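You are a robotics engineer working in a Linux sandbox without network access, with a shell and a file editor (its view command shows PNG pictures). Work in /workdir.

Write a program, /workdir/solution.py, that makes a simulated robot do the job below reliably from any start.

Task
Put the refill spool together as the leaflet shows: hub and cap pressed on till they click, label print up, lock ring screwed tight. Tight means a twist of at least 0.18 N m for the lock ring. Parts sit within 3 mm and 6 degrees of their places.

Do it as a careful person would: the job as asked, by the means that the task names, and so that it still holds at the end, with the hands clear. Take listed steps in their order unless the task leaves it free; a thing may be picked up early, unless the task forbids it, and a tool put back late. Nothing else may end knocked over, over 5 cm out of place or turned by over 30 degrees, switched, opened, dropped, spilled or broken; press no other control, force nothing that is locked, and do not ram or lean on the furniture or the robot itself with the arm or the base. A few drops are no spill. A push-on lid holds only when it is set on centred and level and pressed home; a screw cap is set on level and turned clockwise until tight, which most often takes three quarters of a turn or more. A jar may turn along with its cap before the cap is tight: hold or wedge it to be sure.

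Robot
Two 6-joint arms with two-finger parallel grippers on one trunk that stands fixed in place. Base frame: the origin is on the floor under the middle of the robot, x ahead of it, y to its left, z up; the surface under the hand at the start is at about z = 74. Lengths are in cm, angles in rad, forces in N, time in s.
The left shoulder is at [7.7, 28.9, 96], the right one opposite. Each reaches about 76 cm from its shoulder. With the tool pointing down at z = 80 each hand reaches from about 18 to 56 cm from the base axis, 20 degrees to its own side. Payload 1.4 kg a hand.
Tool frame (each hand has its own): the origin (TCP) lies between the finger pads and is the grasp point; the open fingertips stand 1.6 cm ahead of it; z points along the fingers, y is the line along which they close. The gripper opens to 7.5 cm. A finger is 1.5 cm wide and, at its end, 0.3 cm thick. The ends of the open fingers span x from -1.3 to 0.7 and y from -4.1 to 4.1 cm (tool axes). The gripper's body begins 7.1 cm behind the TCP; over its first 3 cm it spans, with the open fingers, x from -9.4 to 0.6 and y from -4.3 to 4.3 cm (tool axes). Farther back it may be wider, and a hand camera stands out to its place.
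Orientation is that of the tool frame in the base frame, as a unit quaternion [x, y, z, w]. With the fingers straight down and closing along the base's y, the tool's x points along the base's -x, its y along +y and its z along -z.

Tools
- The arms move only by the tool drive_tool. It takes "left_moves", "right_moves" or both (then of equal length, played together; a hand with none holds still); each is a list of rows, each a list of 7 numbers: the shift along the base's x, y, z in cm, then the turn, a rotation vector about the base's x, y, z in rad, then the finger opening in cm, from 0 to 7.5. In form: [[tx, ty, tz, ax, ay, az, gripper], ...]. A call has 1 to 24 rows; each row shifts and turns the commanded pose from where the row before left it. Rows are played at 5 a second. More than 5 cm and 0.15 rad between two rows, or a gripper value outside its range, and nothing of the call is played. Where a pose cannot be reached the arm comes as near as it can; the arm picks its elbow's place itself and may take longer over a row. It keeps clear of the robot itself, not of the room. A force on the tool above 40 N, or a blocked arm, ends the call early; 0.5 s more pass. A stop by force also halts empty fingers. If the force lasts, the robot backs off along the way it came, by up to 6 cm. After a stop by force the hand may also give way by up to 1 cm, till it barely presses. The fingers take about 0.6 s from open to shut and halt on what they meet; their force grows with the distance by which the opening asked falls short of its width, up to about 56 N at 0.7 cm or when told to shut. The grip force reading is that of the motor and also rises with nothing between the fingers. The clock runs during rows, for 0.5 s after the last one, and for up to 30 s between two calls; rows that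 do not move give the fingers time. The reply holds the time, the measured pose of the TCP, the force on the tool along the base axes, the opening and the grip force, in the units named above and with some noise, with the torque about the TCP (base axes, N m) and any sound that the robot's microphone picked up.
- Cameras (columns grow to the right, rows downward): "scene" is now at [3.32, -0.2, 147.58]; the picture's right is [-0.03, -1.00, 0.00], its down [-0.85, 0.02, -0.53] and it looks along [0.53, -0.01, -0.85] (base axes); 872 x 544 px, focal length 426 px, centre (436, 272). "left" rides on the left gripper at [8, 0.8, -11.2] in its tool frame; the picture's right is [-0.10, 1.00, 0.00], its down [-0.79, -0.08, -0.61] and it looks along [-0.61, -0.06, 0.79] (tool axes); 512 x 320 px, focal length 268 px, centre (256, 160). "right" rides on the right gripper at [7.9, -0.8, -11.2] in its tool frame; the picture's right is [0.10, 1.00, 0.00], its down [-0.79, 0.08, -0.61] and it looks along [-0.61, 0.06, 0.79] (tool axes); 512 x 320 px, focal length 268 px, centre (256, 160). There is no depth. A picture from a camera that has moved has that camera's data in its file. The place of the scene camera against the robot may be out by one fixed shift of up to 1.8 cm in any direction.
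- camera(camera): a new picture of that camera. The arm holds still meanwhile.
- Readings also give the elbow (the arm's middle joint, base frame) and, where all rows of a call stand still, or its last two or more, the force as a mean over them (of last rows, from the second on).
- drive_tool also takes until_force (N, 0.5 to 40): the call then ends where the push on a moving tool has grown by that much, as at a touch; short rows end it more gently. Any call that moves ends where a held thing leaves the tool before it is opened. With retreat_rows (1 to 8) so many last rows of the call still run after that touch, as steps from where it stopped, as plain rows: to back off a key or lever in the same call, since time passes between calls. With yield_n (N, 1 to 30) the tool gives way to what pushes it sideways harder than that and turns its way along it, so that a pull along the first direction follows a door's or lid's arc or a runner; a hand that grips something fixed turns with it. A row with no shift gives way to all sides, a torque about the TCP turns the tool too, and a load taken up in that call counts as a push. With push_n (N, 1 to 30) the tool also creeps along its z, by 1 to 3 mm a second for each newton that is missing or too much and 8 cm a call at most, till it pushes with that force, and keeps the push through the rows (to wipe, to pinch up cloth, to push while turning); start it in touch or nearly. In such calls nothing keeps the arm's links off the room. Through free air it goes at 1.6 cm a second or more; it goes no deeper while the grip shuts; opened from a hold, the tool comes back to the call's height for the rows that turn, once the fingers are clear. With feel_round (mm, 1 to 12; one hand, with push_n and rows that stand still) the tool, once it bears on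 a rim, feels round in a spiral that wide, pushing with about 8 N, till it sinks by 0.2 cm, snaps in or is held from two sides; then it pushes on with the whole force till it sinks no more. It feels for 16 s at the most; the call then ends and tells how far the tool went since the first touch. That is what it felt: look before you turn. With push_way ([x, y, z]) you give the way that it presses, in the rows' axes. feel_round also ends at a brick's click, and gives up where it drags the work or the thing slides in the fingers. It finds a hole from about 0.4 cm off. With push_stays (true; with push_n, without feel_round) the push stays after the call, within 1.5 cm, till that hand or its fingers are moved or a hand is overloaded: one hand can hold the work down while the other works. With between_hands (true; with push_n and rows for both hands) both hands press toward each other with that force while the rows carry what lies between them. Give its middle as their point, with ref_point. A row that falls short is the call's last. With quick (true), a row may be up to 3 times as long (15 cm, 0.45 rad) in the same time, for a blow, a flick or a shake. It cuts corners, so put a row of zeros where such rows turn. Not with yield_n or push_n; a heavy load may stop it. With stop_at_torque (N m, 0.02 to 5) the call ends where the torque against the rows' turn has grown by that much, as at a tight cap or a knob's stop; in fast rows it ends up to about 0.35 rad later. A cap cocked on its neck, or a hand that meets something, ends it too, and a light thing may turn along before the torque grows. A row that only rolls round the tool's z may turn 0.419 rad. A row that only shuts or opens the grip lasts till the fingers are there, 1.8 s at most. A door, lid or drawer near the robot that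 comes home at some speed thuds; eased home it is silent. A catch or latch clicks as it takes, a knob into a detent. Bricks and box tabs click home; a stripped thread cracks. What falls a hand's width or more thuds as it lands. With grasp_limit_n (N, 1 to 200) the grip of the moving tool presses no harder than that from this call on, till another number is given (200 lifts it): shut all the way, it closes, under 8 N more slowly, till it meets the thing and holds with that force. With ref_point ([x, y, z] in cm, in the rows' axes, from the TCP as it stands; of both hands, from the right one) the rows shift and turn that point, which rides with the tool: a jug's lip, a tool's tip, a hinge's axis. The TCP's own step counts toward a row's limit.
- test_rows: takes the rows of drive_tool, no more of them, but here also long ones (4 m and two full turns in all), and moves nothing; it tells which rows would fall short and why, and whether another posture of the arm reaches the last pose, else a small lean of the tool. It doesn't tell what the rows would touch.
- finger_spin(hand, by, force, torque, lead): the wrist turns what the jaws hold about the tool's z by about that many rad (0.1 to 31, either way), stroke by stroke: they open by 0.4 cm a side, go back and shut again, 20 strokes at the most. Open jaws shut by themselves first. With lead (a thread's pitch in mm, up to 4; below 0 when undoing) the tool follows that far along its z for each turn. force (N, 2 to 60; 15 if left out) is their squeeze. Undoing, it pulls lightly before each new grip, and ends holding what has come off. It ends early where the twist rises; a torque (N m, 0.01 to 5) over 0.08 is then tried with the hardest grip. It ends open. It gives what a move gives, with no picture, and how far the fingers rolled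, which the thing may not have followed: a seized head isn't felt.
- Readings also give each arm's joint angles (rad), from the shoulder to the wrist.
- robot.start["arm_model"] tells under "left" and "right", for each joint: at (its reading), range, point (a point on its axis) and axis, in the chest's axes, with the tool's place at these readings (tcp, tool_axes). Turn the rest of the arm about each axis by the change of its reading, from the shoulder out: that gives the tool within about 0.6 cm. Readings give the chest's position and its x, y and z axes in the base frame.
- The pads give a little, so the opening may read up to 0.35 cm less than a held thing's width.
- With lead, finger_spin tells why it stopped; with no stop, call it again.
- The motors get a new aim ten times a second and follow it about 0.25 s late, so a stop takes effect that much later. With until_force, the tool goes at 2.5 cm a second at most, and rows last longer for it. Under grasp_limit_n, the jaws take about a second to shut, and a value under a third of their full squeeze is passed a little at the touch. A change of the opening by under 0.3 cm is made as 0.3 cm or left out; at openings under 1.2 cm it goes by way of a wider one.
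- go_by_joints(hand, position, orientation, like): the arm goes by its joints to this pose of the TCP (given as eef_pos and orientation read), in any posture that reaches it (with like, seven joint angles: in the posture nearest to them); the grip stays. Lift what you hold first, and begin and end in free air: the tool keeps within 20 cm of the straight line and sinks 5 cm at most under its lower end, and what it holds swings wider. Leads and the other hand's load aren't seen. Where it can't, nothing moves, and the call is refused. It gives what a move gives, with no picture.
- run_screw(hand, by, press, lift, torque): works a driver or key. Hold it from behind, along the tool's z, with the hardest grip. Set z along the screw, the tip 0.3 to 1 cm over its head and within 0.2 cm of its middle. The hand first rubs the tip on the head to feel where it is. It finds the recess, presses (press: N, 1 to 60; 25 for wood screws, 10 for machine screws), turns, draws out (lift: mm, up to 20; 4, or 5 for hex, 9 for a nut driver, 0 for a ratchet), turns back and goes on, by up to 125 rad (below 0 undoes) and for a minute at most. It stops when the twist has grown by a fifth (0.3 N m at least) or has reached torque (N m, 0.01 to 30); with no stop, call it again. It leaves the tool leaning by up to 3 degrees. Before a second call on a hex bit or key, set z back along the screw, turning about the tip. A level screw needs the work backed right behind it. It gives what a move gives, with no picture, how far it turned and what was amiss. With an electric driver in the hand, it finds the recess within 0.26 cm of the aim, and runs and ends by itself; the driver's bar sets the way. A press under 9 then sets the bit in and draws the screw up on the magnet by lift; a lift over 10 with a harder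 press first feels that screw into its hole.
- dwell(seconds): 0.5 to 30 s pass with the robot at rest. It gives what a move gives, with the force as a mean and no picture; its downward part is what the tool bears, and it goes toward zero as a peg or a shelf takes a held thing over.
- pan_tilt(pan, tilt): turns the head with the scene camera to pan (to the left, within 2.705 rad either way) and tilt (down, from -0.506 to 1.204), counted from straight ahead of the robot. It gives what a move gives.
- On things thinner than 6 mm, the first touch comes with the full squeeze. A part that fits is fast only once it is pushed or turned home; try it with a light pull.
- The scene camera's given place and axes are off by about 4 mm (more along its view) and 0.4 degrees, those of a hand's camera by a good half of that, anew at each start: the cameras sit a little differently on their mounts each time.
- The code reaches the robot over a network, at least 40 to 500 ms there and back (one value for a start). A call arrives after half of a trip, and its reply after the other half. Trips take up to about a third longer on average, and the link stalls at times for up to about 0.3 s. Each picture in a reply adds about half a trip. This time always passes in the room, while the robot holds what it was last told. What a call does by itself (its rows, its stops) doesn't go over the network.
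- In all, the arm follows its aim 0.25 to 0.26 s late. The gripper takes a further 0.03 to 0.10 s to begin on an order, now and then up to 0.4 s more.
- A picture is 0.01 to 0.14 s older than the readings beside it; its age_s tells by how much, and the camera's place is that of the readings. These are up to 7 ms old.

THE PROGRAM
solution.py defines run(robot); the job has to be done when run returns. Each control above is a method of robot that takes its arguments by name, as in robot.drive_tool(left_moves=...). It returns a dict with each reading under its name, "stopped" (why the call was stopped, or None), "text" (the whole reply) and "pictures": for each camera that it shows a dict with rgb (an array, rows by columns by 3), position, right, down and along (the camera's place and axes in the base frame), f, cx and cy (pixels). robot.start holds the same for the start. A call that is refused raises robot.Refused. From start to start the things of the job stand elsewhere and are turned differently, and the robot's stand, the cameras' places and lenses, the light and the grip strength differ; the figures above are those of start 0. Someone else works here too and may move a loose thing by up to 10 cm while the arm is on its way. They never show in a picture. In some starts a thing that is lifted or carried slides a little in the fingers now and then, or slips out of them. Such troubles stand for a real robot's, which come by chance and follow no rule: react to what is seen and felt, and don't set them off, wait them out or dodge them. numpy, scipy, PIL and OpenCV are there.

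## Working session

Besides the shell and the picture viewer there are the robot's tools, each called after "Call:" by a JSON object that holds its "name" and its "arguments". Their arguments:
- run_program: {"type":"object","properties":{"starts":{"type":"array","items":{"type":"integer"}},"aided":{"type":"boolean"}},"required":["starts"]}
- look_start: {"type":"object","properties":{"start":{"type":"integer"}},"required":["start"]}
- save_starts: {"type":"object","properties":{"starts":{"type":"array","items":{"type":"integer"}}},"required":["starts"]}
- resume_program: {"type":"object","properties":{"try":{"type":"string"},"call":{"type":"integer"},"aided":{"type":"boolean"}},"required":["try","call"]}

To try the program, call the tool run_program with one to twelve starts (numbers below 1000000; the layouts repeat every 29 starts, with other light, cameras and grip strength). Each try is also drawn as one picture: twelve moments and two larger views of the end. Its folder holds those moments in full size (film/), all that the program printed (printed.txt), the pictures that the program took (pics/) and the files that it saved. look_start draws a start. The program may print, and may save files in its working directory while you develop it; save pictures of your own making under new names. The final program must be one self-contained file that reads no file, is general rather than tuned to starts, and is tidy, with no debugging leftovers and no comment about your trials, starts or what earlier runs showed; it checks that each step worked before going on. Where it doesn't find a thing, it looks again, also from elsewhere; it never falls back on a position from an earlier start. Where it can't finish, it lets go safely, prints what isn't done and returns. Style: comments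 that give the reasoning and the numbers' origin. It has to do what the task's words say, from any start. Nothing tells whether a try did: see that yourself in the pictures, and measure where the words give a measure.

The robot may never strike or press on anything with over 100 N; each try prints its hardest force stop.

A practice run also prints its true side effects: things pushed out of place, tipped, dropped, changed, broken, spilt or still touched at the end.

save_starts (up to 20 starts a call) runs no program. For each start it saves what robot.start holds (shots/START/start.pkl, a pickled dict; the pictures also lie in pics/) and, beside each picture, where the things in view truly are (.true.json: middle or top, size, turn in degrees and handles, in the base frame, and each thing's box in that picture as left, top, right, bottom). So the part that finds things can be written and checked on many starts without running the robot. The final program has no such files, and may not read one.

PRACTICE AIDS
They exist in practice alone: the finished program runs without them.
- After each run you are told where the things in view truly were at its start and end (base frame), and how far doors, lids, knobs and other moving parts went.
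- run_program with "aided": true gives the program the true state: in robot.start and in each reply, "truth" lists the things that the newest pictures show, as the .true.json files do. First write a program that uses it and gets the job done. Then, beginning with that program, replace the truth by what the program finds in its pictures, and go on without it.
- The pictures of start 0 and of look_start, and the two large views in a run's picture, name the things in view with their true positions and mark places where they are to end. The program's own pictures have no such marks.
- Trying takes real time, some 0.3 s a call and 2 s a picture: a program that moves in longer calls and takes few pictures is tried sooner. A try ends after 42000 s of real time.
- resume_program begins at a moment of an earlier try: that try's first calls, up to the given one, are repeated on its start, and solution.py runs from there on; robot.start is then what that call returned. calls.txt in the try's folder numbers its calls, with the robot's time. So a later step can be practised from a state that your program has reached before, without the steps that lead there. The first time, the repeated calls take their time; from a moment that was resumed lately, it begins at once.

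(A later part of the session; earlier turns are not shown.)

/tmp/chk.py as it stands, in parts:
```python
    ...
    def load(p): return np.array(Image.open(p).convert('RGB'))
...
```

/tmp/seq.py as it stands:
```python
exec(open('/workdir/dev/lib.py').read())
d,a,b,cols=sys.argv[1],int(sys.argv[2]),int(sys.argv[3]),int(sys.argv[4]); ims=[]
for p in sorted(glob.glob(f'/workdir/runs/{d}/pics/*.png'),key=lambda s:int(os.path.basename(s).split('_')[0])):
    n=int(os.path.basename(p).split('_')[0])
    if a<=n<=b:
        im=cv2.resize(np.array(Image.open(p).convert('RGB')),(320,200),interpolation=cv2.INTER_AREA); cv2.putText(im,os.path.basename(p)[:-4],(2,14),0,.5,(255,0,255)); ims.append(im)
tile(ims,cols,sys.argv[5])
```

View /tmp/z.png

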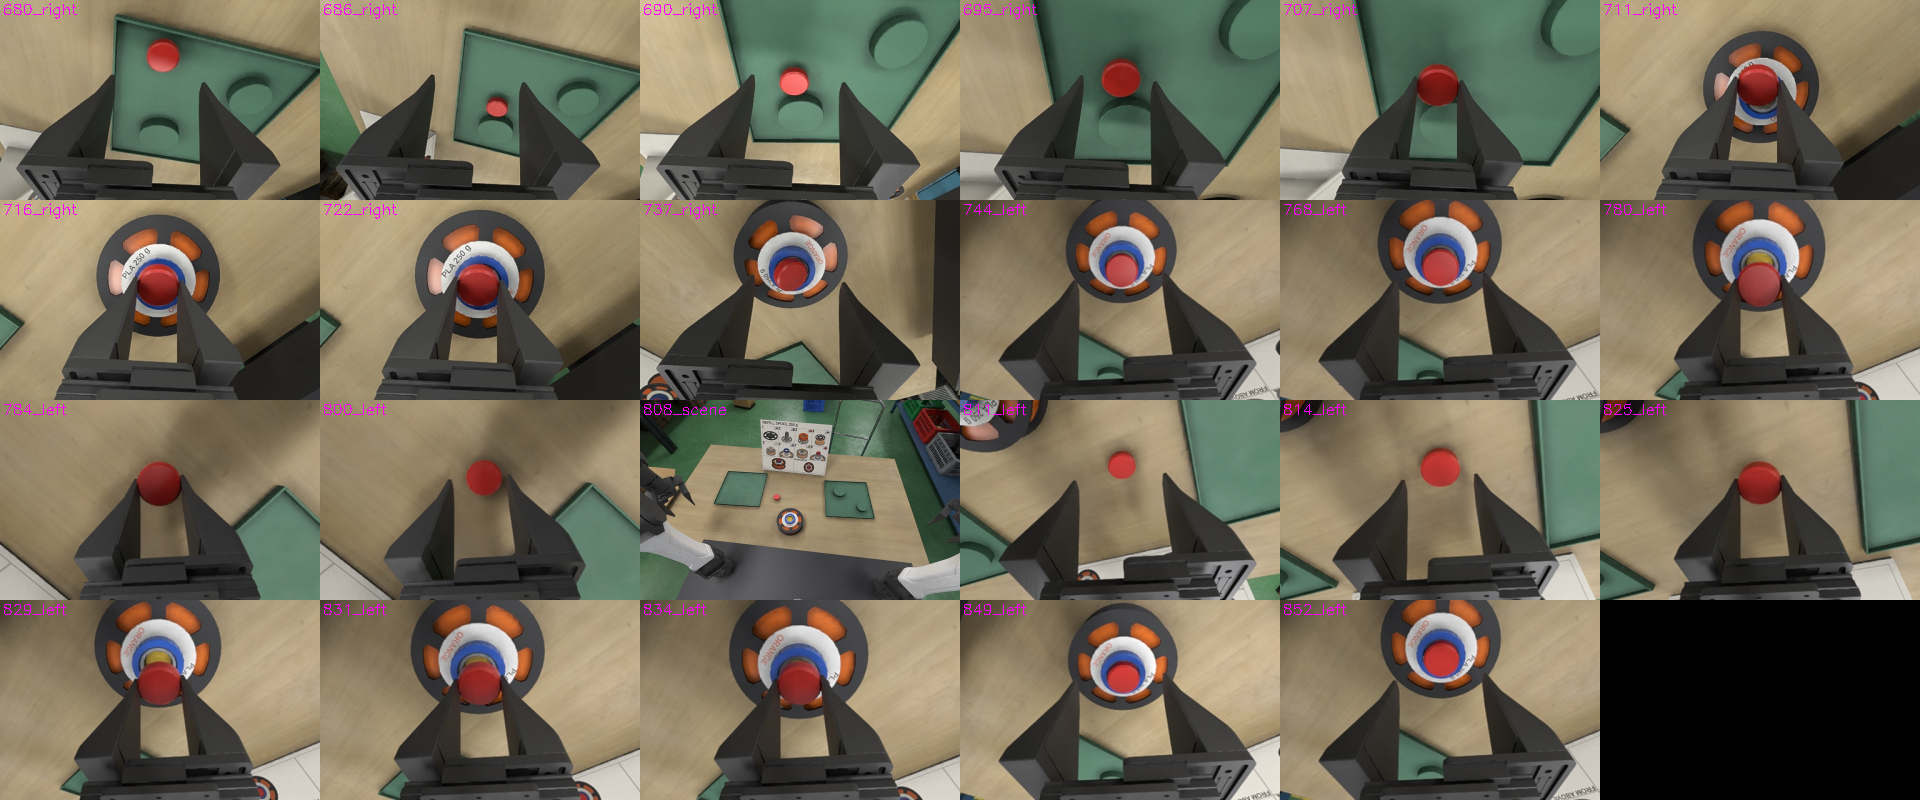

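View /tmp/z2.png

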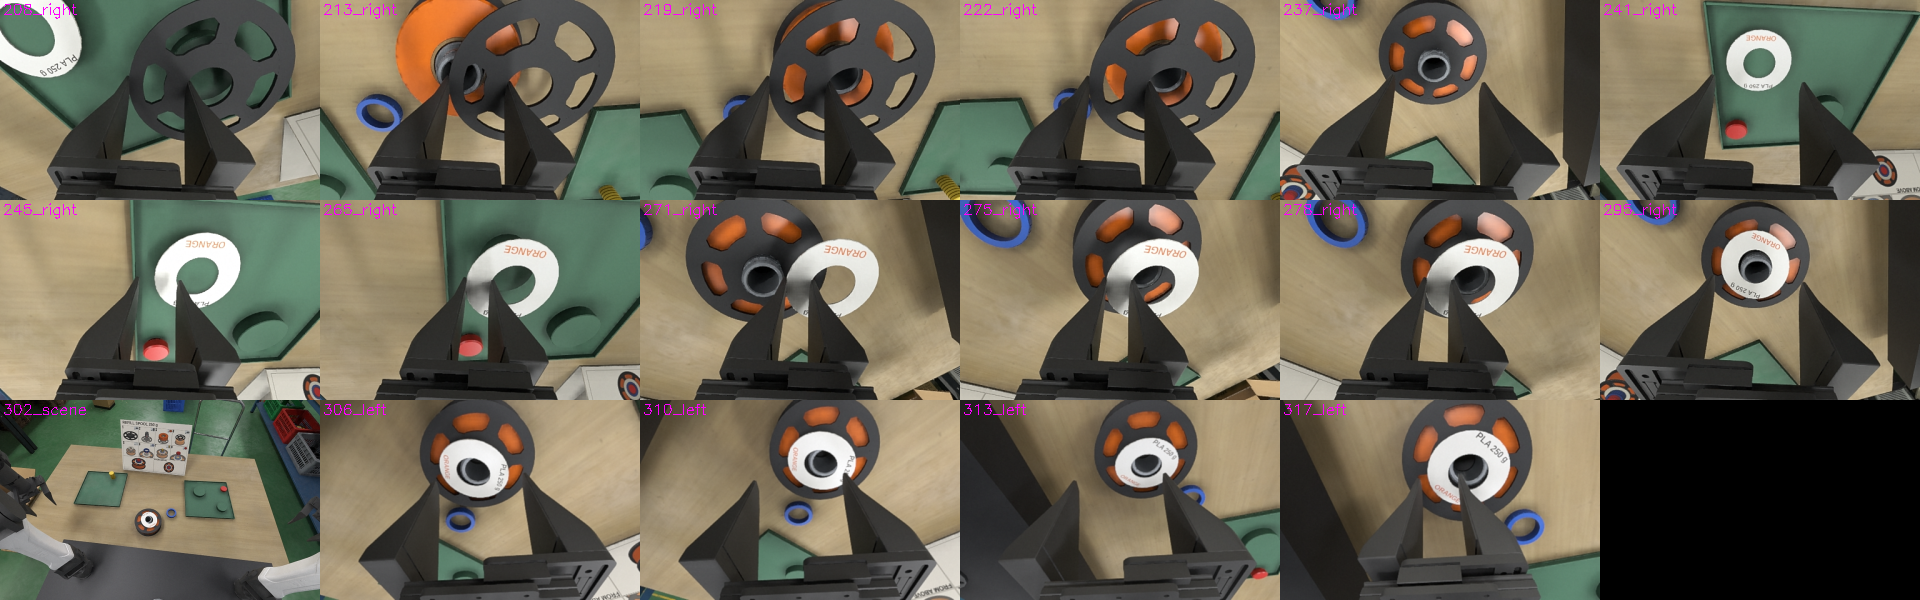

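Call:
{"name": "run_program", "arguments": {"starts": [212,213,214,215,216,217,218,219,220,221,222,228]}}

```text
start 212: the program ran to its end; ended at 1151 s after 854 calls; force stops 0; side effects: none; picture: runs/046_start212/film.png
truly, at the start (base frame, cm): lower flange middle [48.9, 0.9, 74.6], turned -62.0 degrees; filament refill middle [54.0, 36.8, 76.2], turned 160.0 degrees; upper flange middle [54.7, -20.7, 76.4], turned -91.0 degrees; label ring middle [44.3, -32.6, 76.3], turned -91.0 degrees; desiccant cartridge middle [51.5, 20.6, 76.8], turned 2.0 degrees; refill hub middle [40.5, 29.1, 77.2], turned 2.0 degrees; lock ring middle [42.2, -22.6, 75.1], turned 12.0 degrees; hub cap middle [64.8, -37.4, 75.2], turned 177.0 degrees; flange tray middle [50.6, -25.5, 75.1], turned -91.0 degrees; refill tray middle [50.0, 29.0, 74.6], turned -75.0 degrees
truly, at the end (base frame, cm): lower flange middle [34.4, 0.0, 74.6], turned 43.0 degrees; filament refill middle [34.4, -0.1, 76.2], turned 99.0 degrees; upper flange middle [34.4, -0.1, 78.4], turned -79.0 degrees; label ring middle [34.4, -0.1, 78.7], turned -46.0 degrees; refill hub middle [34.4, 0.0, 77.2], turned -49.0 degrees; lock ring middle [34.4, 0.0, 79.5], turned 31.0 degrees; hub cap middle [34.4, 0.0, 80.3], turned -121.0 degrees; refill tray middle [50.0, 29.0, 74.6], turned -75.0 degrees; near end flap middle [40.0, 78.5, 74.1], turned to 150.0 degrees (shut 0.0, open 170.0); flange tray middle [50.6, -25.5, 75.1], turned -91.0 degrees
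truly, parts that move: near end flap turns from 0 (shut) to 170 (open) degrees: 150 at the start, 150 to 150 on the way, 150 at the end
Trying again: the lock ring has not come to sit on its place.
Trying again: the cap does not slide on.
The spool is put together.

start 213: the program ran to its end; ended at 846 s after 648 calls; force stops 0; side effects: none; picture: runs/046_start213/film.png
truly, at the start (base frame, cm): lower flange middle [50.4, 7.5, 74.6], turned 108.0 degrees; filament refill middle [52.1, 44.7, 76.2], turned 34.0 degrees; upper flange middle [55.3, -19.1, 76.4], turned -88.0 degrees; label ring middle [45.4, -31.4, 76.3], turned -88.0 degrees; refill hub middle [44.1, 29.8, 77.2], turned 34.0 degrees; lock ring middle [41.8, -22.0, 75.1], turned 19.0 degrees; hub cap middle [65.6, -38.4, 75.2], turned -17.0 degrees; refill tray middle [51.7, 38.5, 74.6], turned -94.0 degrees; flange tray middle [51.4, -24.0, 75.1], turned -88.0 degrees
truly, at the end (base frame, cm): lower flange middle [34.2, 3.3, 74.6], turned 121.0 degrees; filament refill middle [34.2, 3.3, 76.2], turned -36.0 degrees; upper flange middle [34.1, 3.3, 78.4], turned -61.0 degrees; label ring middle [34.1, 3.3, 78.7], turned -44.0 degrees; refill hub middle [34.2, 3.3, 77.2], turned -22.0 degrees; lock ring middle [34.2, 3.3, 79.5], turned 43.0 degrees; hub cap middle [34.2, 3.3, 80.3], turned 79.0 degrees; refill tray middle [51.7, 38.5, 74.6], turned -94.0 degrees; near end flap middle [40.0, 78.5, 74.1], turned to 150.0 degrees (shut 0.0, open 170.0); flange tray middle [51.4, -24.0, 75.1], turned -88.0 degrees
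truly, parts that move: near end flap turns from 0 (shut) to 170 (open) degrees: 150 at the start, 150 to 150 on the way, 150 at the end
The spool is put together.

start 214: the program ran to its end; ended at 804 s after 614 calls; force stops 0; side effects: none; picture: runs/046_start214/film.png
truly, at the start (base frame, cm): lower flange middle [51.3, 3.4, 74.6], turned 13.0 degrees; filament refill middle [49.7, 39.9, 76.2], turned 113.0 degrees; upper flange middle [54.8, -22.9, 76.4], turned -81.0 degrees; label ring middle [46.5, -36.3, 76.3], turned -81.0 degrees; desiccant cartridge middle [55.7, 21.9, 76.8], turned -66.0 degrees; refill hub middle [43.4, 26.1, 77.2], turned -93.0 degrees; lock ring middle [33.9, -6.8, 74.7], turned 154.0 degrees; hub cap middle [59.4, -38.5, 75.3], turned -141.0 degrees; flange tray middle [51.5, -28.3, 75.1], turned -81.0 degrees; refill tray middle [50.8, 33.3, 74.6], turned -93.0 degrees
truly, at the end (base frame, cm): lower flange middle [32.8, 8.5, 74.6], turned -87.0 degrees; filament refill middle [32.7, 8.5, 76.2], turned 48.0 degrees; upper flange middle [32.8, 8.4, 78.4], turned -27.0 degrees; label ring middle [32.8, 8.6, 78.7], turned -20.0 degrees; refill hub middle [32.8, 8.5, 77.2], turned -126.0 degrees; lock ring middle [32.8, 8.5, 79.5], turned -168.0 degrees; hub cap middle [32.8, 8.5, 80.3], turned -20.0 degrees; near end flap middle [40.0, 78.5, 74.1], turned to 150.0 degrees (shut 0.0, open 170.0); refill tray middle [50.8, 33.3, 74.6], turned -93.0 degrees; flange tray middle [51.6, -28.3, 75.1], turned -81.0 degrees
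truly, parts that move: near end flap turns from 0 (shut) to 170 (open) degrees: 150 at the start, 150 to 150 on the way, 150 at the end
The spool is put together.

start 215: the program ran to its end; ended at 1128 s after 684 calls; force stops 0; side effects: none; picture: runs/046_start215/film.png
truly, at the start (base frame, cm): lower flange middle [47.3, 1.0, 74.6], turned -176.0 degrees; filament refill middle [56.4, 32.6, 76.2], turned -90.0 degrees; upper flange middle [53.7, -24.0, 76.4], turned -78.0 degrees; label ring middle [46.3, -37.9, 76.3], turned -78.0 degrees; desiccant cartridge middle [60.9, 17.3, 76.8], turned -5.0 degrees; refill hub middle [45.1, 23.3, 77.2], turned -57.0 degrees; lock ring middle [42.5, -29.7, 75.1], turned -16.0 degrees; hub cap middle [58.0, -43.7, 74.9], turned 42.0 degrees; flange tray middle [50.8, -29.5, 75.1], turned -78.0 degrees; near end flap middle [40.0, 68.5, 74.1], turned to 150.0 degrees (shut 0.0, open 170.0); refill tray middle [53.4, 28.1, 74.6], turned -90.0 degrees
truly, at the end (base frame, cm): lower flange middle [34.1, -3.3, 74.6], turned -114.0 degrees; filament refill middle [34.1, -3.5, 76.2], turned -129.0 degrees; upper flange middle [34.0, -3.3, 78.4], turned -57.0 degrees; label ring middle [34.0, -3.4, 78.7], turned -42.0 degrees; desiccant cartridge middle [60.3, 25.3, 75.9], turned 1.0 degrees; refill hub middle [34.1, -3.3, 77.2], turned -123.0 degrees; lock ring middle [34.1, -3.3, 79.5], turned -8.0 degrees; hub cap middle [58.0, -43.7, 74.9], turned 42.0 degrees; near end flap middle [40.0, 68.5, 74.1], turned to 150.0 degrees (shut 0.0, open 170.0); flange tray middle [50.8, -29.5, 75.1], turned -78.0 degrees; refill tray middle [53.4, 28.1, 74.6], turned -90.0 degrees
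truly, parts that move: near end flap turns from 0 (shut) to 170 (open) degrees: 150 at the start, 150 to 150 on the way, 150 at the end
Trying again: the desiccant cartridge cannot be taken where it lies.
Trying again: the desiccant cartridge cannot be taken where it lies.
Trying again: the desiccant cartridge cannot be taken where it lies.
Trying again: the desiccant cartridge cannot be taken where it lies.
Trying again: the desiccant cartridge cannot be taken where it lies.
Trying again: the desiccant cartridge cannot be taken where it lies.
Trying again: the desiccant cartridge cannot be taken where it lies.
Not done: desiccant cartridge, cap; the desiccant cartridge cannot be taken where it lies.

start 216: the program ran to its end; ended at 875 s after 644 calls; force stops 0; side effects: none; picture: runs/046_start216/film.png
truly, at the start (base frame, cm): lower flange middle [54.9, 14.0, 74.6], turned -96.0 degrees; filament refill middle [57.4, 44.4, 76.2], turned -9.0 degrees; upper flange middle [61.0, -20.7, 76.4], turned -90.0 degrees; label ring middle [50.8, -32.7, 76.3], turned -90.0 degrees; desiccant cartridge middle [57.0, 28.0, 76.8], turned -134.0 degrees; refill hub middle [48.3, 31.8, 77.2], turned -96.0 degrees; lock ring middle [33.9, -12.0, 74.7], turned 139.0 degrees; flange tray middle [57.0, -25.5, 75.1], turned -90.0 degrees; refill tray middle [56.0, 38.4, 74.6], turned -96.0 degrees; near end flap middle [45.0, 78.5, 74.1], turned to 150.0 degrees (shut 0.0, open 170.0)
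truly, at the end (base frame, cm): lower flange middle [34.0, 3.8, 74.6], turned -120.0 degrees; filament refill middle [33.9, 3.9, 76.2], turned 10.0 degrees; upper flange middle [33.9, 3.8, 78.4], turned -2.0 degrees; label ring middle [34.0, 3.8, 78.7], turned -42.0 degrees; refill hub middle [34.0, 3.8, 77.2], turned -148.0 degrees; lock ring middle [34.0, 3.8, 79.5], turned 150.0 degrees; hub cap middle [34.0, 3.8, 80.3], turned -45.0 degrees; refill tray middle [56.0, 38.4, 74.6], turned -96.0 degrees; near end flap middle [45.0, 78.5, 74.1], turned to 150.0 degrees (shut 0.0, open 170.0)
truly, parts that move: near end flap turns from 0 (shut) to 170 (open) degrees: 150 at the start, 150 to 150 on the way, 150 at the end
The spool is put together.

start 217: the program ran to its end; ended at 981 s after 659 calls; force stops 0; side effects: none; picture: runs/046_start217/film.png
truly, at the start (base frame, cm): lower flange middle [52.2, 12.0, 74.6], turned 164.0 degrees; filament refill middle [53.5, 47.1, 76.2], turned -90.0 degrees; upper flange middle [55.9, -15.3, 76.4], turned -92.0 degrees; label ring middle [45.3, -27.0, 76.3], turned -92.0 degrees; desiccant cartridge middle [54.8, 36.8, 76.8], turned 45.0 degrees; refill hub middle [43.5, 35.2, 77.2], turned -90.0 degrees; lock ring middle [42.7, -18.6, 75.1], turned 36.0 degrees; hub cap middle [59.2, -26.5, 75.3], turned 31.0 degrees; flange tray middle [51.7, -20.0, 75.1], turned -92.0 degrees; refill tray middle [50.5, 42.7, 74.6], turned -90.0 degrees
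truly, at the end (base frame, cm): lower flange middle [32.5, 6.9, 74.6], turned -151.0 degrees; filament refill middle [32.5, 7.0, 76.2], turned -114.0 degrees; upper flange middle [32.5, 7.0, 78.4], turned -34.0 degrees; label ring middle [32.5, 6.9, 78.7], turned -39.0 degrees; refill hub middle [32.5, 6.9, 77.2], turned -134.0 degrees; lock ring middle [32.5, 6.9, 79.5], turned 79.0 degrees; hub cap middle [32.5, 6.9, 80.3], turned 84.0 degrees; refill tray middle [50.5, 42.7, 74.6], turned -90.0 degrees; near end flap middle [40.0, 83.5, 74.1], turned to 150.0 degrees (shut 0.0, open 170.0)
truly, parts that move: near end flap turns from 0 (shut) to 170 (open) degrees: 150 at the start, 150 to 150 on the way, 150 at the end
The spool is put together.

start 218: the program ran to its end; ended at 835 s after 644 calls; force stops 0; side effects: none; picture: runs/046_start218/film.png
truly, at the start (base frame, cm): lower flange middle [47.1, 1.7, 74.6], turned 178.0 degrees; filament refill middle [57.0, 43.2, 76.2], turned -74.0 degrees; upper flange middle [56.0, -20.7, 76.4], turned -90.0 degrees; label ring middle [45.8, -32.7, 76.3], turned -90.0 degrees; desiccant cartridge middle [51.5, 31.1, 76.8], turned 139.0 degrees; refill hub middle [34.6, 23.7, 76.8], turned -72.0 degrees; lock ring middle [30.1, -16.0, 74.7], turned 46.0 degrees; hub cap middle [66.9, -37.0, 74.9], turned -41.0 degrees; flange tray middle [52.0, -25.5, 75.1], turned -90.0 degrees; refill tray middle [52.6, 37.4, 74.6], turned -92.0 degrees
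truly, at the end (base frame, cm): lower flange middle [33.9, 0.8, 74.6], turned -171.0 degrees; filament refill middle [33.9, 0.7, 76.2], turned -108.0 degrees; upper flange middle [33.9, 0.7, 78.4], turned -55.0 degrees; label ring middle [33.9, 0.7, 78.7], turned -55.0 degrees; desiccant cartridge middle [33.9, 0.8, 76.8], turned 86.0 degrees; refill hub middle [33.9, 0.8, 77.2], turned -117.0 degrees; lock ring middle [33.9, 0.8, 79.5], turned 47.0 degrees; hub cap middle [33.9, 0.8, 80.3], turned 11.0 degrees; refill tray middle [52.6, 37.4, 74.6], turned -92.0 degrees; near end flap middle [40.0, 78.5, 74.1], turned to 150.0 degrees (shut 0.0, open 170.0)
truly, parts that move: near end flap turns from 0 (shut) to 170 (open) degrees: 150 at the start, 150 to 150 on the way, 150 at the end
The spool is put together.

start 219: the program ran to its end; ended at 1082 s after 776 calls; force stops 0; side effects: none; picture: runs/046_start219/film.png
truly, at the start (base frame, cm): lower flange middle [47.9, 15.5, 74.6], turned -60.0 degrees; filament refill middle [55.7, 46.9, 76.2], turned -88.0 degrees; upper flange middle [57.4, -12.4, 76.4], turned -92.0 degrees; label ring middle [46.8, -24.1, 76.3], turned -92.0 degrees; desiccant cartridge middle [51.2, 36.0, 76.8], turned -89.0 degrees; refill hub middle [33.5, 35.9, 76.8], turned 15.0 degrees; lock ring middle [29.3, -3.9, 74.7], turned -44.0 degrees; hub cap middle [59.6, 0.1, 74.9], turned -165.0 degrees; refill tray middle [52.9, 42.3, 74.6], turned -88.0 degrees; flange tray middle [53.2, -17.1, 75.1], turned -92.0 degrees
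truly, at the end (base frame, cm): lower flange middle [32.8, 9.2, 74.6], turned -74.0 degrees; filament refill middle [32.8, 9.3, 76.2], turned -90.0 degrees; upper flange middle [32.9, 9.2, 78.4], turned -15.0 degrees; label ring middle [32.8, 9.1, 78.7], turned -45.0 degrees; refill hub middle [32.8, 9.2, 77.2], turned -27.0 degrees; lock ring middle [32.8, 9.2, 79.5], turned -35.0 degrees; hub cap middle [32.8, 9.2, 80.3], turned -171.0 degrees; refill tray middle [52.9, 42.3, 74.6], turned -88.0 degrees
Trying again: the label ring has not come to sit on its place.
Trying again: the fingers were stopped above the label ring.
Trying again: the fingers missed the label ring.
The spool is put together.

start 220: the program ran to its end; ended at 869 s after 659 calls; force stops 0; side effects: none; picture: runs/046_start220/film.png
truly, at the start (base frame, cm): lower flange middle [51.5, 8.0, 74.6], turned 8.0 degrees; filament refill middle [59.9, 40.6, 76.2], turned 31.0 degrees; upper flange middle [59.3, -21.9, 76.4], turned -91.0 degrees; label ring middle [48.9, -33.7, 76.3], turned -91.0 degrees; desiccant cartridge middle [56.9, 26.5, 76.8], turned -19.0 degrees; refill hub middle [46.3, 30.1, 77.2], turned 126.0 degrees; lock ring middle [38.0, -7.8, 74.7], turned -64.0 degrees; hub cap middle [64.2, -38.1, 75.3], turned -179.0 degrees; refill tray middle [55.3, 34.1, 74.6], turned -89.0 degrees; flange tray middle [55.2, -26.6, 75.1], turned -91.0 degrees
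truly, at the end (base frame, cm): lower flange middle [33.0, 5.6, 74.6], turned -6.0 degrees; filament refill middle [32.9, 5.7, 76.2], turned 59.0 degrees; upper flange middle [32.9, 5.6, 78.4], turned -7.0 degrees; label ring middle [32.9, 5.6, 78.7], turned -44.0 degrees; refill hub middle [33.0, 5.6, 77.2], turned 83.0 degrees; lock ring middle [33.0, 5.6, 79.5], turned -53.0 degrees; hub cap middle [33.0, 5.6, 80.3], turned -119.0 degrees; refill tray middle [55.3, 34.1, 74.6], turned -89.0 degrees; near end flap middle [45.0, 78.5, 74.1], turned to 150.0 degrees (shut 0.0, open 170.0)
truly, parts that move: near end flap turns from 0 (shut) to 170 (open) degrees: 150 at the start, 150 to 150 on the way, 150 at the end
The spool is put together.

start 221: the program ran to its end; ended at 897 s after 629 calls; force stops 0; side effects: none; picture: runs/046_start221/film.png
truly, at the start (base frame, cm): lower flange middle [52.5, 11.8, 74.6], turned -55.0 degrees; filament refill middle [54.4, 50.8, 76.2], turned -87.0 degrees; upper flange middle [55.3, -16.0, 76.4], turned -107.0 degrees; label ring middle [42.1, -24.5, 76.3], turned -107.0 degrees; desiccant cartridge middle [58.2, 41.8, 76.8], turned -166.0 degrees; refill hub middle [25.7, 34.7, 76.8], turned 40.0 degrees; lock ring middle [44.2, -11.3, 75.1], turned -107.0 degrees; hub cap middle [51.3, -30.4, 75.3], turned 35.0 degrees; flange tray middle [50.1, -19.4, 75.1], turned -107.0 degrees; refill tray middle [51.7, 46.1, 74.6], turned -87.0 degrees; refill spool leaflet middle [77.6, 16.7, 87.3], turned -90.0 degrees
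truly, at the end (base frame, cm): lower flange middle [36.0, 5.0, 74.6], turned -30.0 degrees; filament refill middle [36.0, 5.1, 76.2], turned -117.0 degrees; upper flange middle [36.0, 5.0, 78.4], turned -44.0 degrees; label ring middle [36.0, 5.0, 78.7], turned -68.0 degrees; refill hub middle [36.0, 5.0, 77.2], turned 64.0 degrees; lock ring middle [36.0, 5.0, 79.5], turned -88.0 degrees; hub cap middle [36.0, 5.0, 80.3], turned 28.0 degrees; refill tray middle [51.7, 46.1, 74.6], turned -87.0 degrees
truly, parts that move: near end flap turns from 0 (shut) to 170 (open) degrees: 150 at the start, 150 to 150 on the way, 150 at the end
The spool is put together.

start 222: the program ran to its end; ended at 868 s after 651 calls; force stops 0; side effects: none; picture: runs/046_start222/film.png
truly, at the start (base frame, cm): lower flange middle [53.0, 2.0, 74.6], turned -49.0 degrees; filament refill middle [55.7, 34.4, 76.2], turned 2.0 degrees; upper flange middle [54.4, -23.8, 76.4], turned -103.0 degrees; label ring middle [41.8, -33.3, 76.3], turned -103.0 degrees; desiccant cartridge middle [57.1, 22.7, 76.8], turned -85.0 degrees; refill hub middle [41.8, 31.7, 77.2], turned 165.0 degrees; lock ring middle [41.0, -23.2, 75.1], turned 88.0 degrees; hub cap middle [57.6, -38.9, 75.3], turned 172.0 degrees; flange tray middle [49.4, -27.6, 75.1], turned -103.0 degrees; refill tray middle [50.4, 30.7, 74.6], turned -85.0 degrees
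truly, at the end (base frame, cm): lower flange middle [33.5, -2.3, 74.6], turned 3.0 degrees; filament refill middle [33.6, -2.3, 76.2], turned -28.0 degrees; upper flange middle [33.6, -2.2, 78.4], turned -61.0 degrees; label ring middle [33.5, -2.2, 78.7], turned -64.0 degrees; desiccant cartridge middle [33.4, -2.3, 76.8], turned 133.0 degrees; refill hub middle [33.5, -2.3, 77.2], turned 103.0 degrees; lock ring middle [33.5, -2.3, 79.5], turned 124.0 degrees; hub cap middle [33.5, -2.3, 80.3], turned -119.0 degrees; near end flap middle [40.0, 73.5, 74.1], turned to 150.0 degrees (shut 0.0, open 170.0); refill tray middle [50.4, 30.7, 74.6], turned -85.0 degrees; flange tray middle [49.4, -27.6, 75.1], turned -103.0 degrees
truly, parts that move: near end flap turns from 0 (shut) to 170 (open) degrees: 150 at the start, 150 to 150 on the way, 150 at the end
The spool is put together.

start 228: the program ran to its end; ended at 884 s after 699 calls; force stops 0; side effects: none; picture: runs/046_start228/film.png
truly, at the start (base frame, cm): lower flange middle [52.1, -7.6, 74.6], turned 80.0 degrees; filament refill middle [62.3, 29.7, 76.2], turned 95.0 degrees; upper flange middle [57.1, -31.6, 76.4], turned -72.0 degrees; label ring middle [51.0, -46.1, 76.3], turned -72.0 degrees; desiccant cartridge middle [58.3, 17.2, 76.8], turned 123.0 degrees; refill hub middle [48.1, 28.2, 77.2], turned -158.0 degrees; lock ring middle [36.0, -30.4, 74.7], turned 126.0 degrees; hub cap middle [60.1, -43.7, 75.3], turned 145.0 degrees; flange tray middle [54.7, -37.4, 75.1], turned -72.0 degrees; refill tray middle [56.6, 26.8, 74.6], turned -86.0 degrees
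truly, at the end (base frame, cm): lower flange middle [32.5, -2.9, 74.6], turned 172.0 degrees; filament refill middle [32.5, -3.0, 76.2], turned 123.0 degrees; upper flange middle [32.5, -3.0, 78.4], turned -9.0 degrees; label ring middle [32.4, -3.0, 78.7], turned -41.0 degrees; desiccant cartridge middle [32.5, -2.9, 76.8], turned 80.0 degrees; refill hub middle [32.5, -2.9, 77.2], turned 147.0 degrees; lock ring middle [32.5, -2.9, 79.5], turned 158.0 degrees; hub cap middle [32.5, -2.9, 80.3], turned -163.0 degrees; near end flap middle [45.0, 68.5, 74.1], turned to 150.0 degrees (shut 0.0, open 170.0); flange tray middle [54.8, -37.4, 75.1], turned -72.0 degrees
truly, parts that move: near end flap turns from 0 (shut) to 170 (open) degrees: 150 at the start, 150 to 150 on the way, 150 at the end
Trying again: the right arm was stopped: stopped in row 2 (right hand): the held thing left the tool; the commanded pose is now the measured one.
Trying again: the label ring has not come to sit on its place.
Trying again: the fingers missed the label ring.
The spool is put together.
```

```bash
cd /workdir; ls runs/046_start215/pics/*.png | xargs -n1 basename | tr '\n' ' '; python3 /tmp/seq.py 046_start215 500 640 6 /tmp/z.png
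```

```text
000_left.png 000_right.png 000_scene.png 006_scene.png 010_right.png 015_right.png 024_left.png 030_left.png 038_right.png 041_right.png 073_right.png 078_right.png 093_right.png 100_left.png 105_left.png 122_left.png 127_left.png 129_left.png 133_left.png 157_left.png 162_left.png 165_left.png 176_left.png 182_left.png 184_left.png 194_left.png 206_left.png 213_right.png 218_right.png 233_right.png 239_right.png 243_right.png 247_right.png 261_right.png 265_right.png 270_right.png 283_right.png 289_right.png 291_right.png 294_right.png 310_right.png 316_right.png 319_right.png 327_right.png 332_right.png 334_right.png 339_right.png 354_right.png 360_right.png 365_right.png 385_right.png 402_right.png 420_right.png 440_right.png 459_left.png 462_left.png 480_right.png 502_right.png 520_right.png 538_right.png 564_left.png 568_left.png 572_left.png 575_left.png 578_left.png 581_left.png 588_scene.png 591_left.png 594_left.png 598_left.png 601_left.png 604_left.png 610_scene.png 613_left.png 616_left.png 619_left.png 623_left.png 626_left.png 632_scene.png 635_left.png 638_left.png 641_left.png 645_left.png 648_left.png 654_scene.png 657_left.png 660_left.png 663_left.png 667_left.png 670_left.png 676_scene.png 679_left.png 682_left.png 685_left.png 688_left.png 692_left.png 698_scene.png 701_left.png 704_left.png 707_left.png 710_left.png 714_left.png 720_scene.png 723_left.png 726_left.png 729_left.png 732_left.png 735_left.png 
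```

View /workdir/runs/046_start215/film.png

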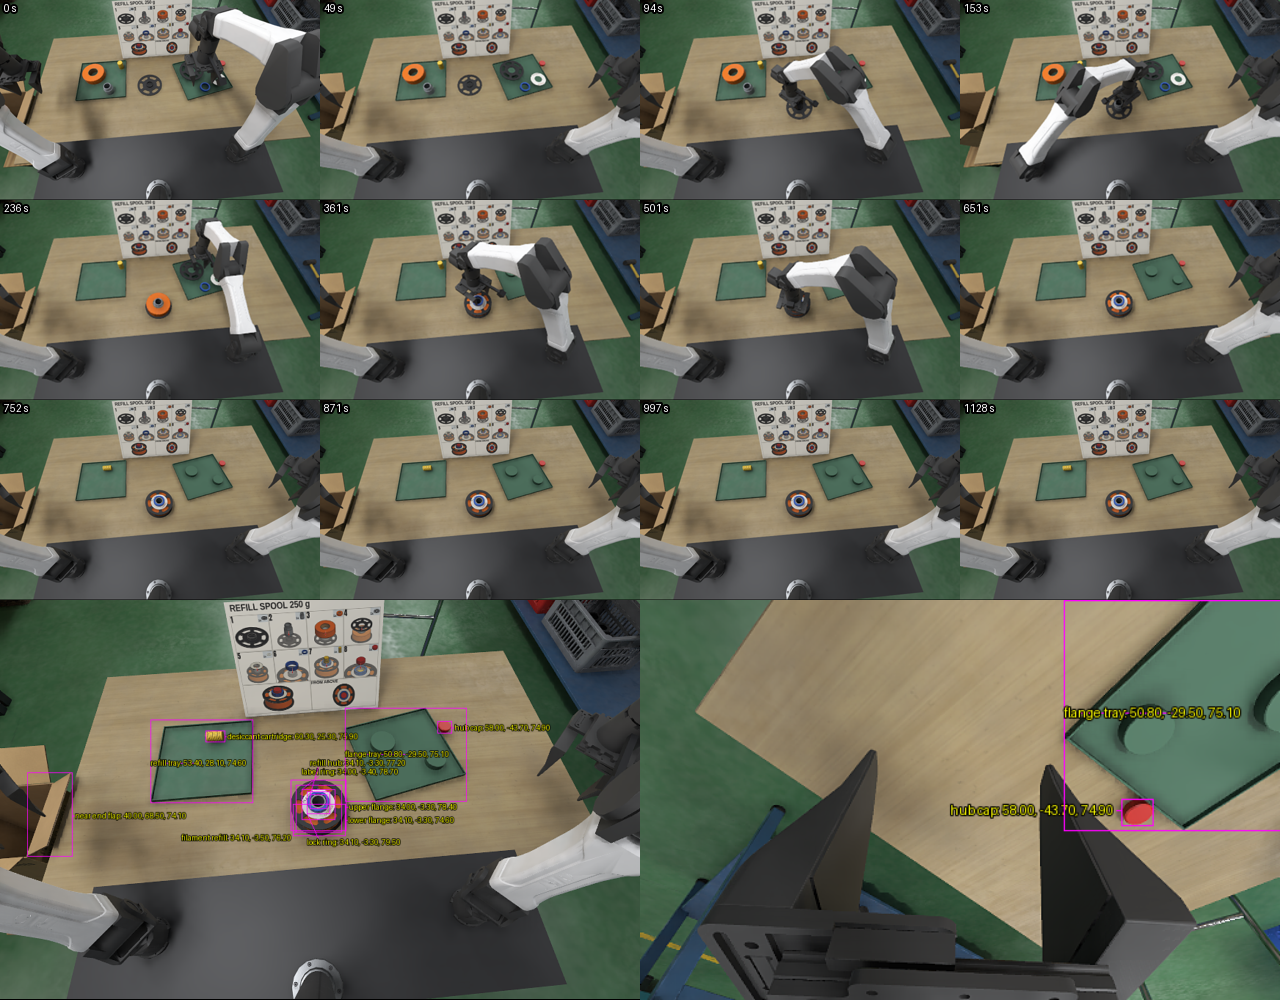

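View /tmp/z.png

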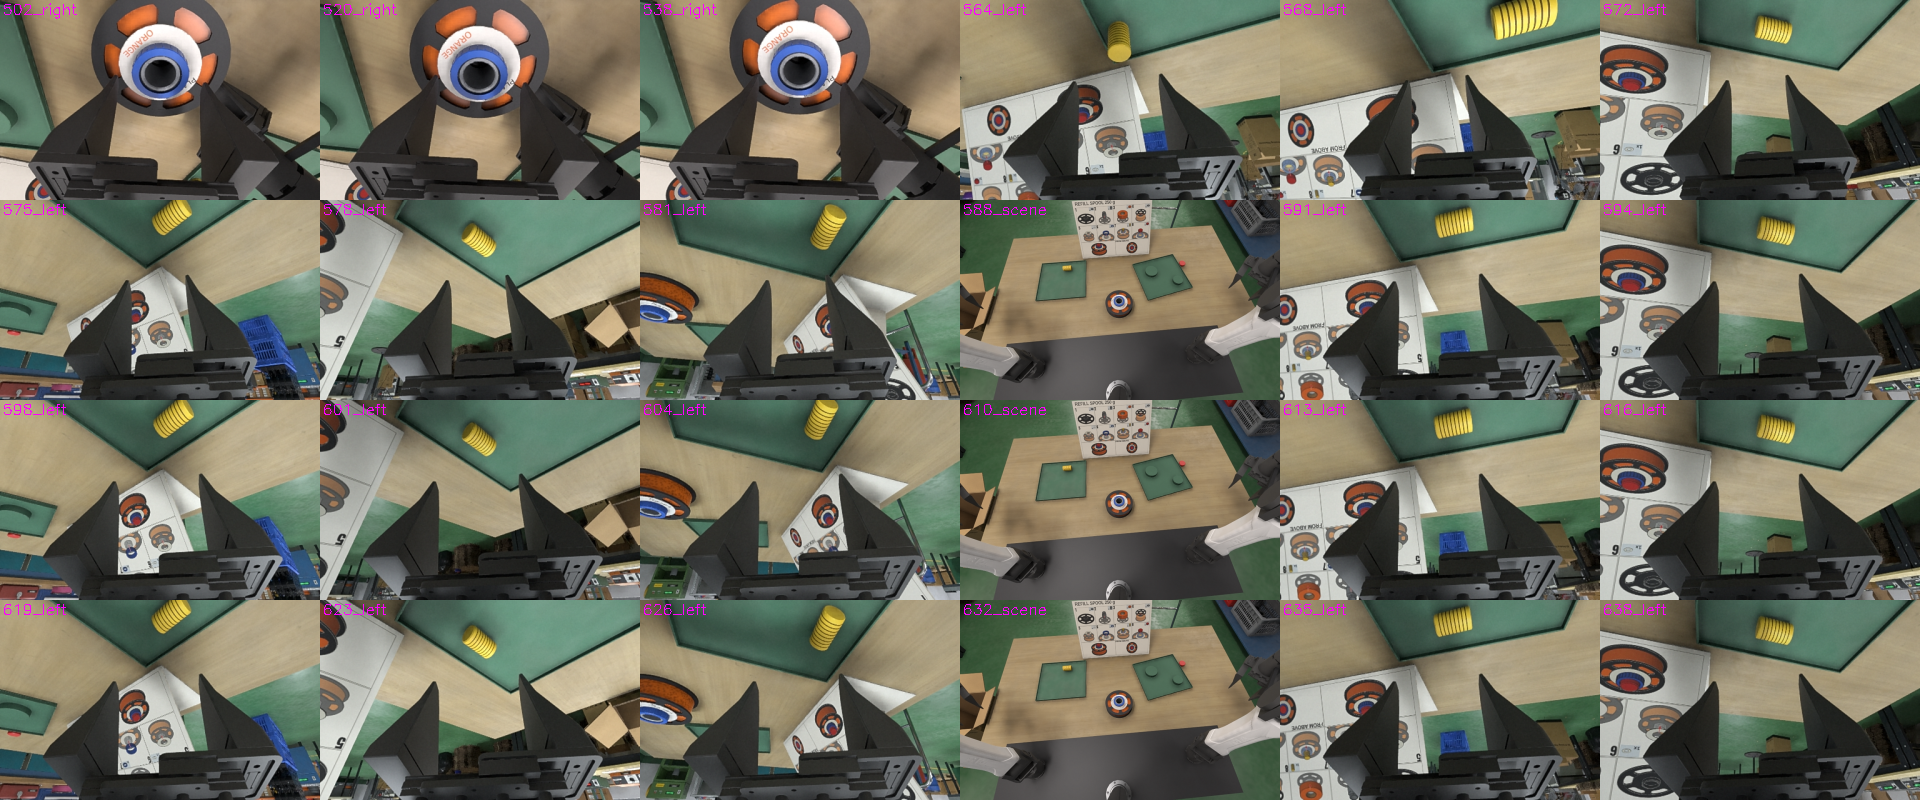

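```bash
cd /workdir && cat runs/046_start215/pics/564_left.json | head -c 900; echo; sed -n '528,545p' runs/046_start215/calls.txt; cat > /tmp/g.py <<'E'
exec(open('/workdir/dev/lib.py').read())
def cam(n):
    j=json.load(open(glob.glob(f'/workdir/runs/046_start215/pics/{n}_left.json')[0])); return j
for n in ('000','564','568'):
    print(n,cam(n))
E
python3 /tmp/g.py | cut -c1-600; python3 /tmp/seq.py 046_start215 564 568 2 /tmp/z.png; python3 - <<'E'
from PIL import Image
a=[Image.open(f'/workdir/runs/046_start215/pics/{n}_left.png').resize((768,480)) for n in (564,568)]
im=Image.new('RGB',(1536,480)); im.paste(a[0],(0,0)); im.paste(a[1],(768,0)); im.save('/tmp/z.png')
E
```

```text
{"position": [47.68, 22.32, 95.05], "right": [0.3776, 0.9259, 0.004], "down": [0.494, -0.2051, 0.845], "along": [0.7832, -0.3171, -0.5347], "f": 267.9, "cx": 256.0, "cy": 160.0, "age_s": 0.032}
528 678.1 s camera
529 683.3 s drive_tool
530 684.3 s drive_tool
531 684.3 s camera
532 685.6 s drive_tool
533 686.7 s drive_tool
534 688.1 s drive_tool
535 692.5 s drive_tool
536 693.4 s drive_tool
537 693.5 s camera
538 718.5 s drive_tool
539 719.5 s drive_tool
540 719.5 s camera
541 725.7 s drive_tool
542 726.4 s drive_tool
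543 726.5 s camera
544 730.3 s drive_tool
545 731.5 s drive_tool
000 {'position': [27.39, 48.99, 106.63], 'right': [0.0929, 0.9955, 0.0174], 'down': [0.7822, -0.0838, 0.6174], 'along': [0.6161, -0.0437, -0.7865], 'f': 267.9, 'cx': 256.0, 'cy': 160.0, 'age_s': 0.017}
564 {'position': [47.68, 22.32, 95.05], 'right': [0.3776, 0.9259, 0.004], 'down': [0.494, -0.2051, 0.845], 'along': [0.7832, -0.3171, -0.5347], 'f': 267.9, 'cx': 256.0, 'cy': 160.0, 'age_s': 0.032}
568 {'position': [49.37, 21.92, 89.26], 'right': [0.3601, 0.9328, 0.0108], 'down': [0.4363, -0.1785, 0.8819], 'along': [0.8246, -0.3129, -0.4713], 'f': 267.9, 'cx': 256.0, 'cy': 160.0, 'age_s': 0.022}
```

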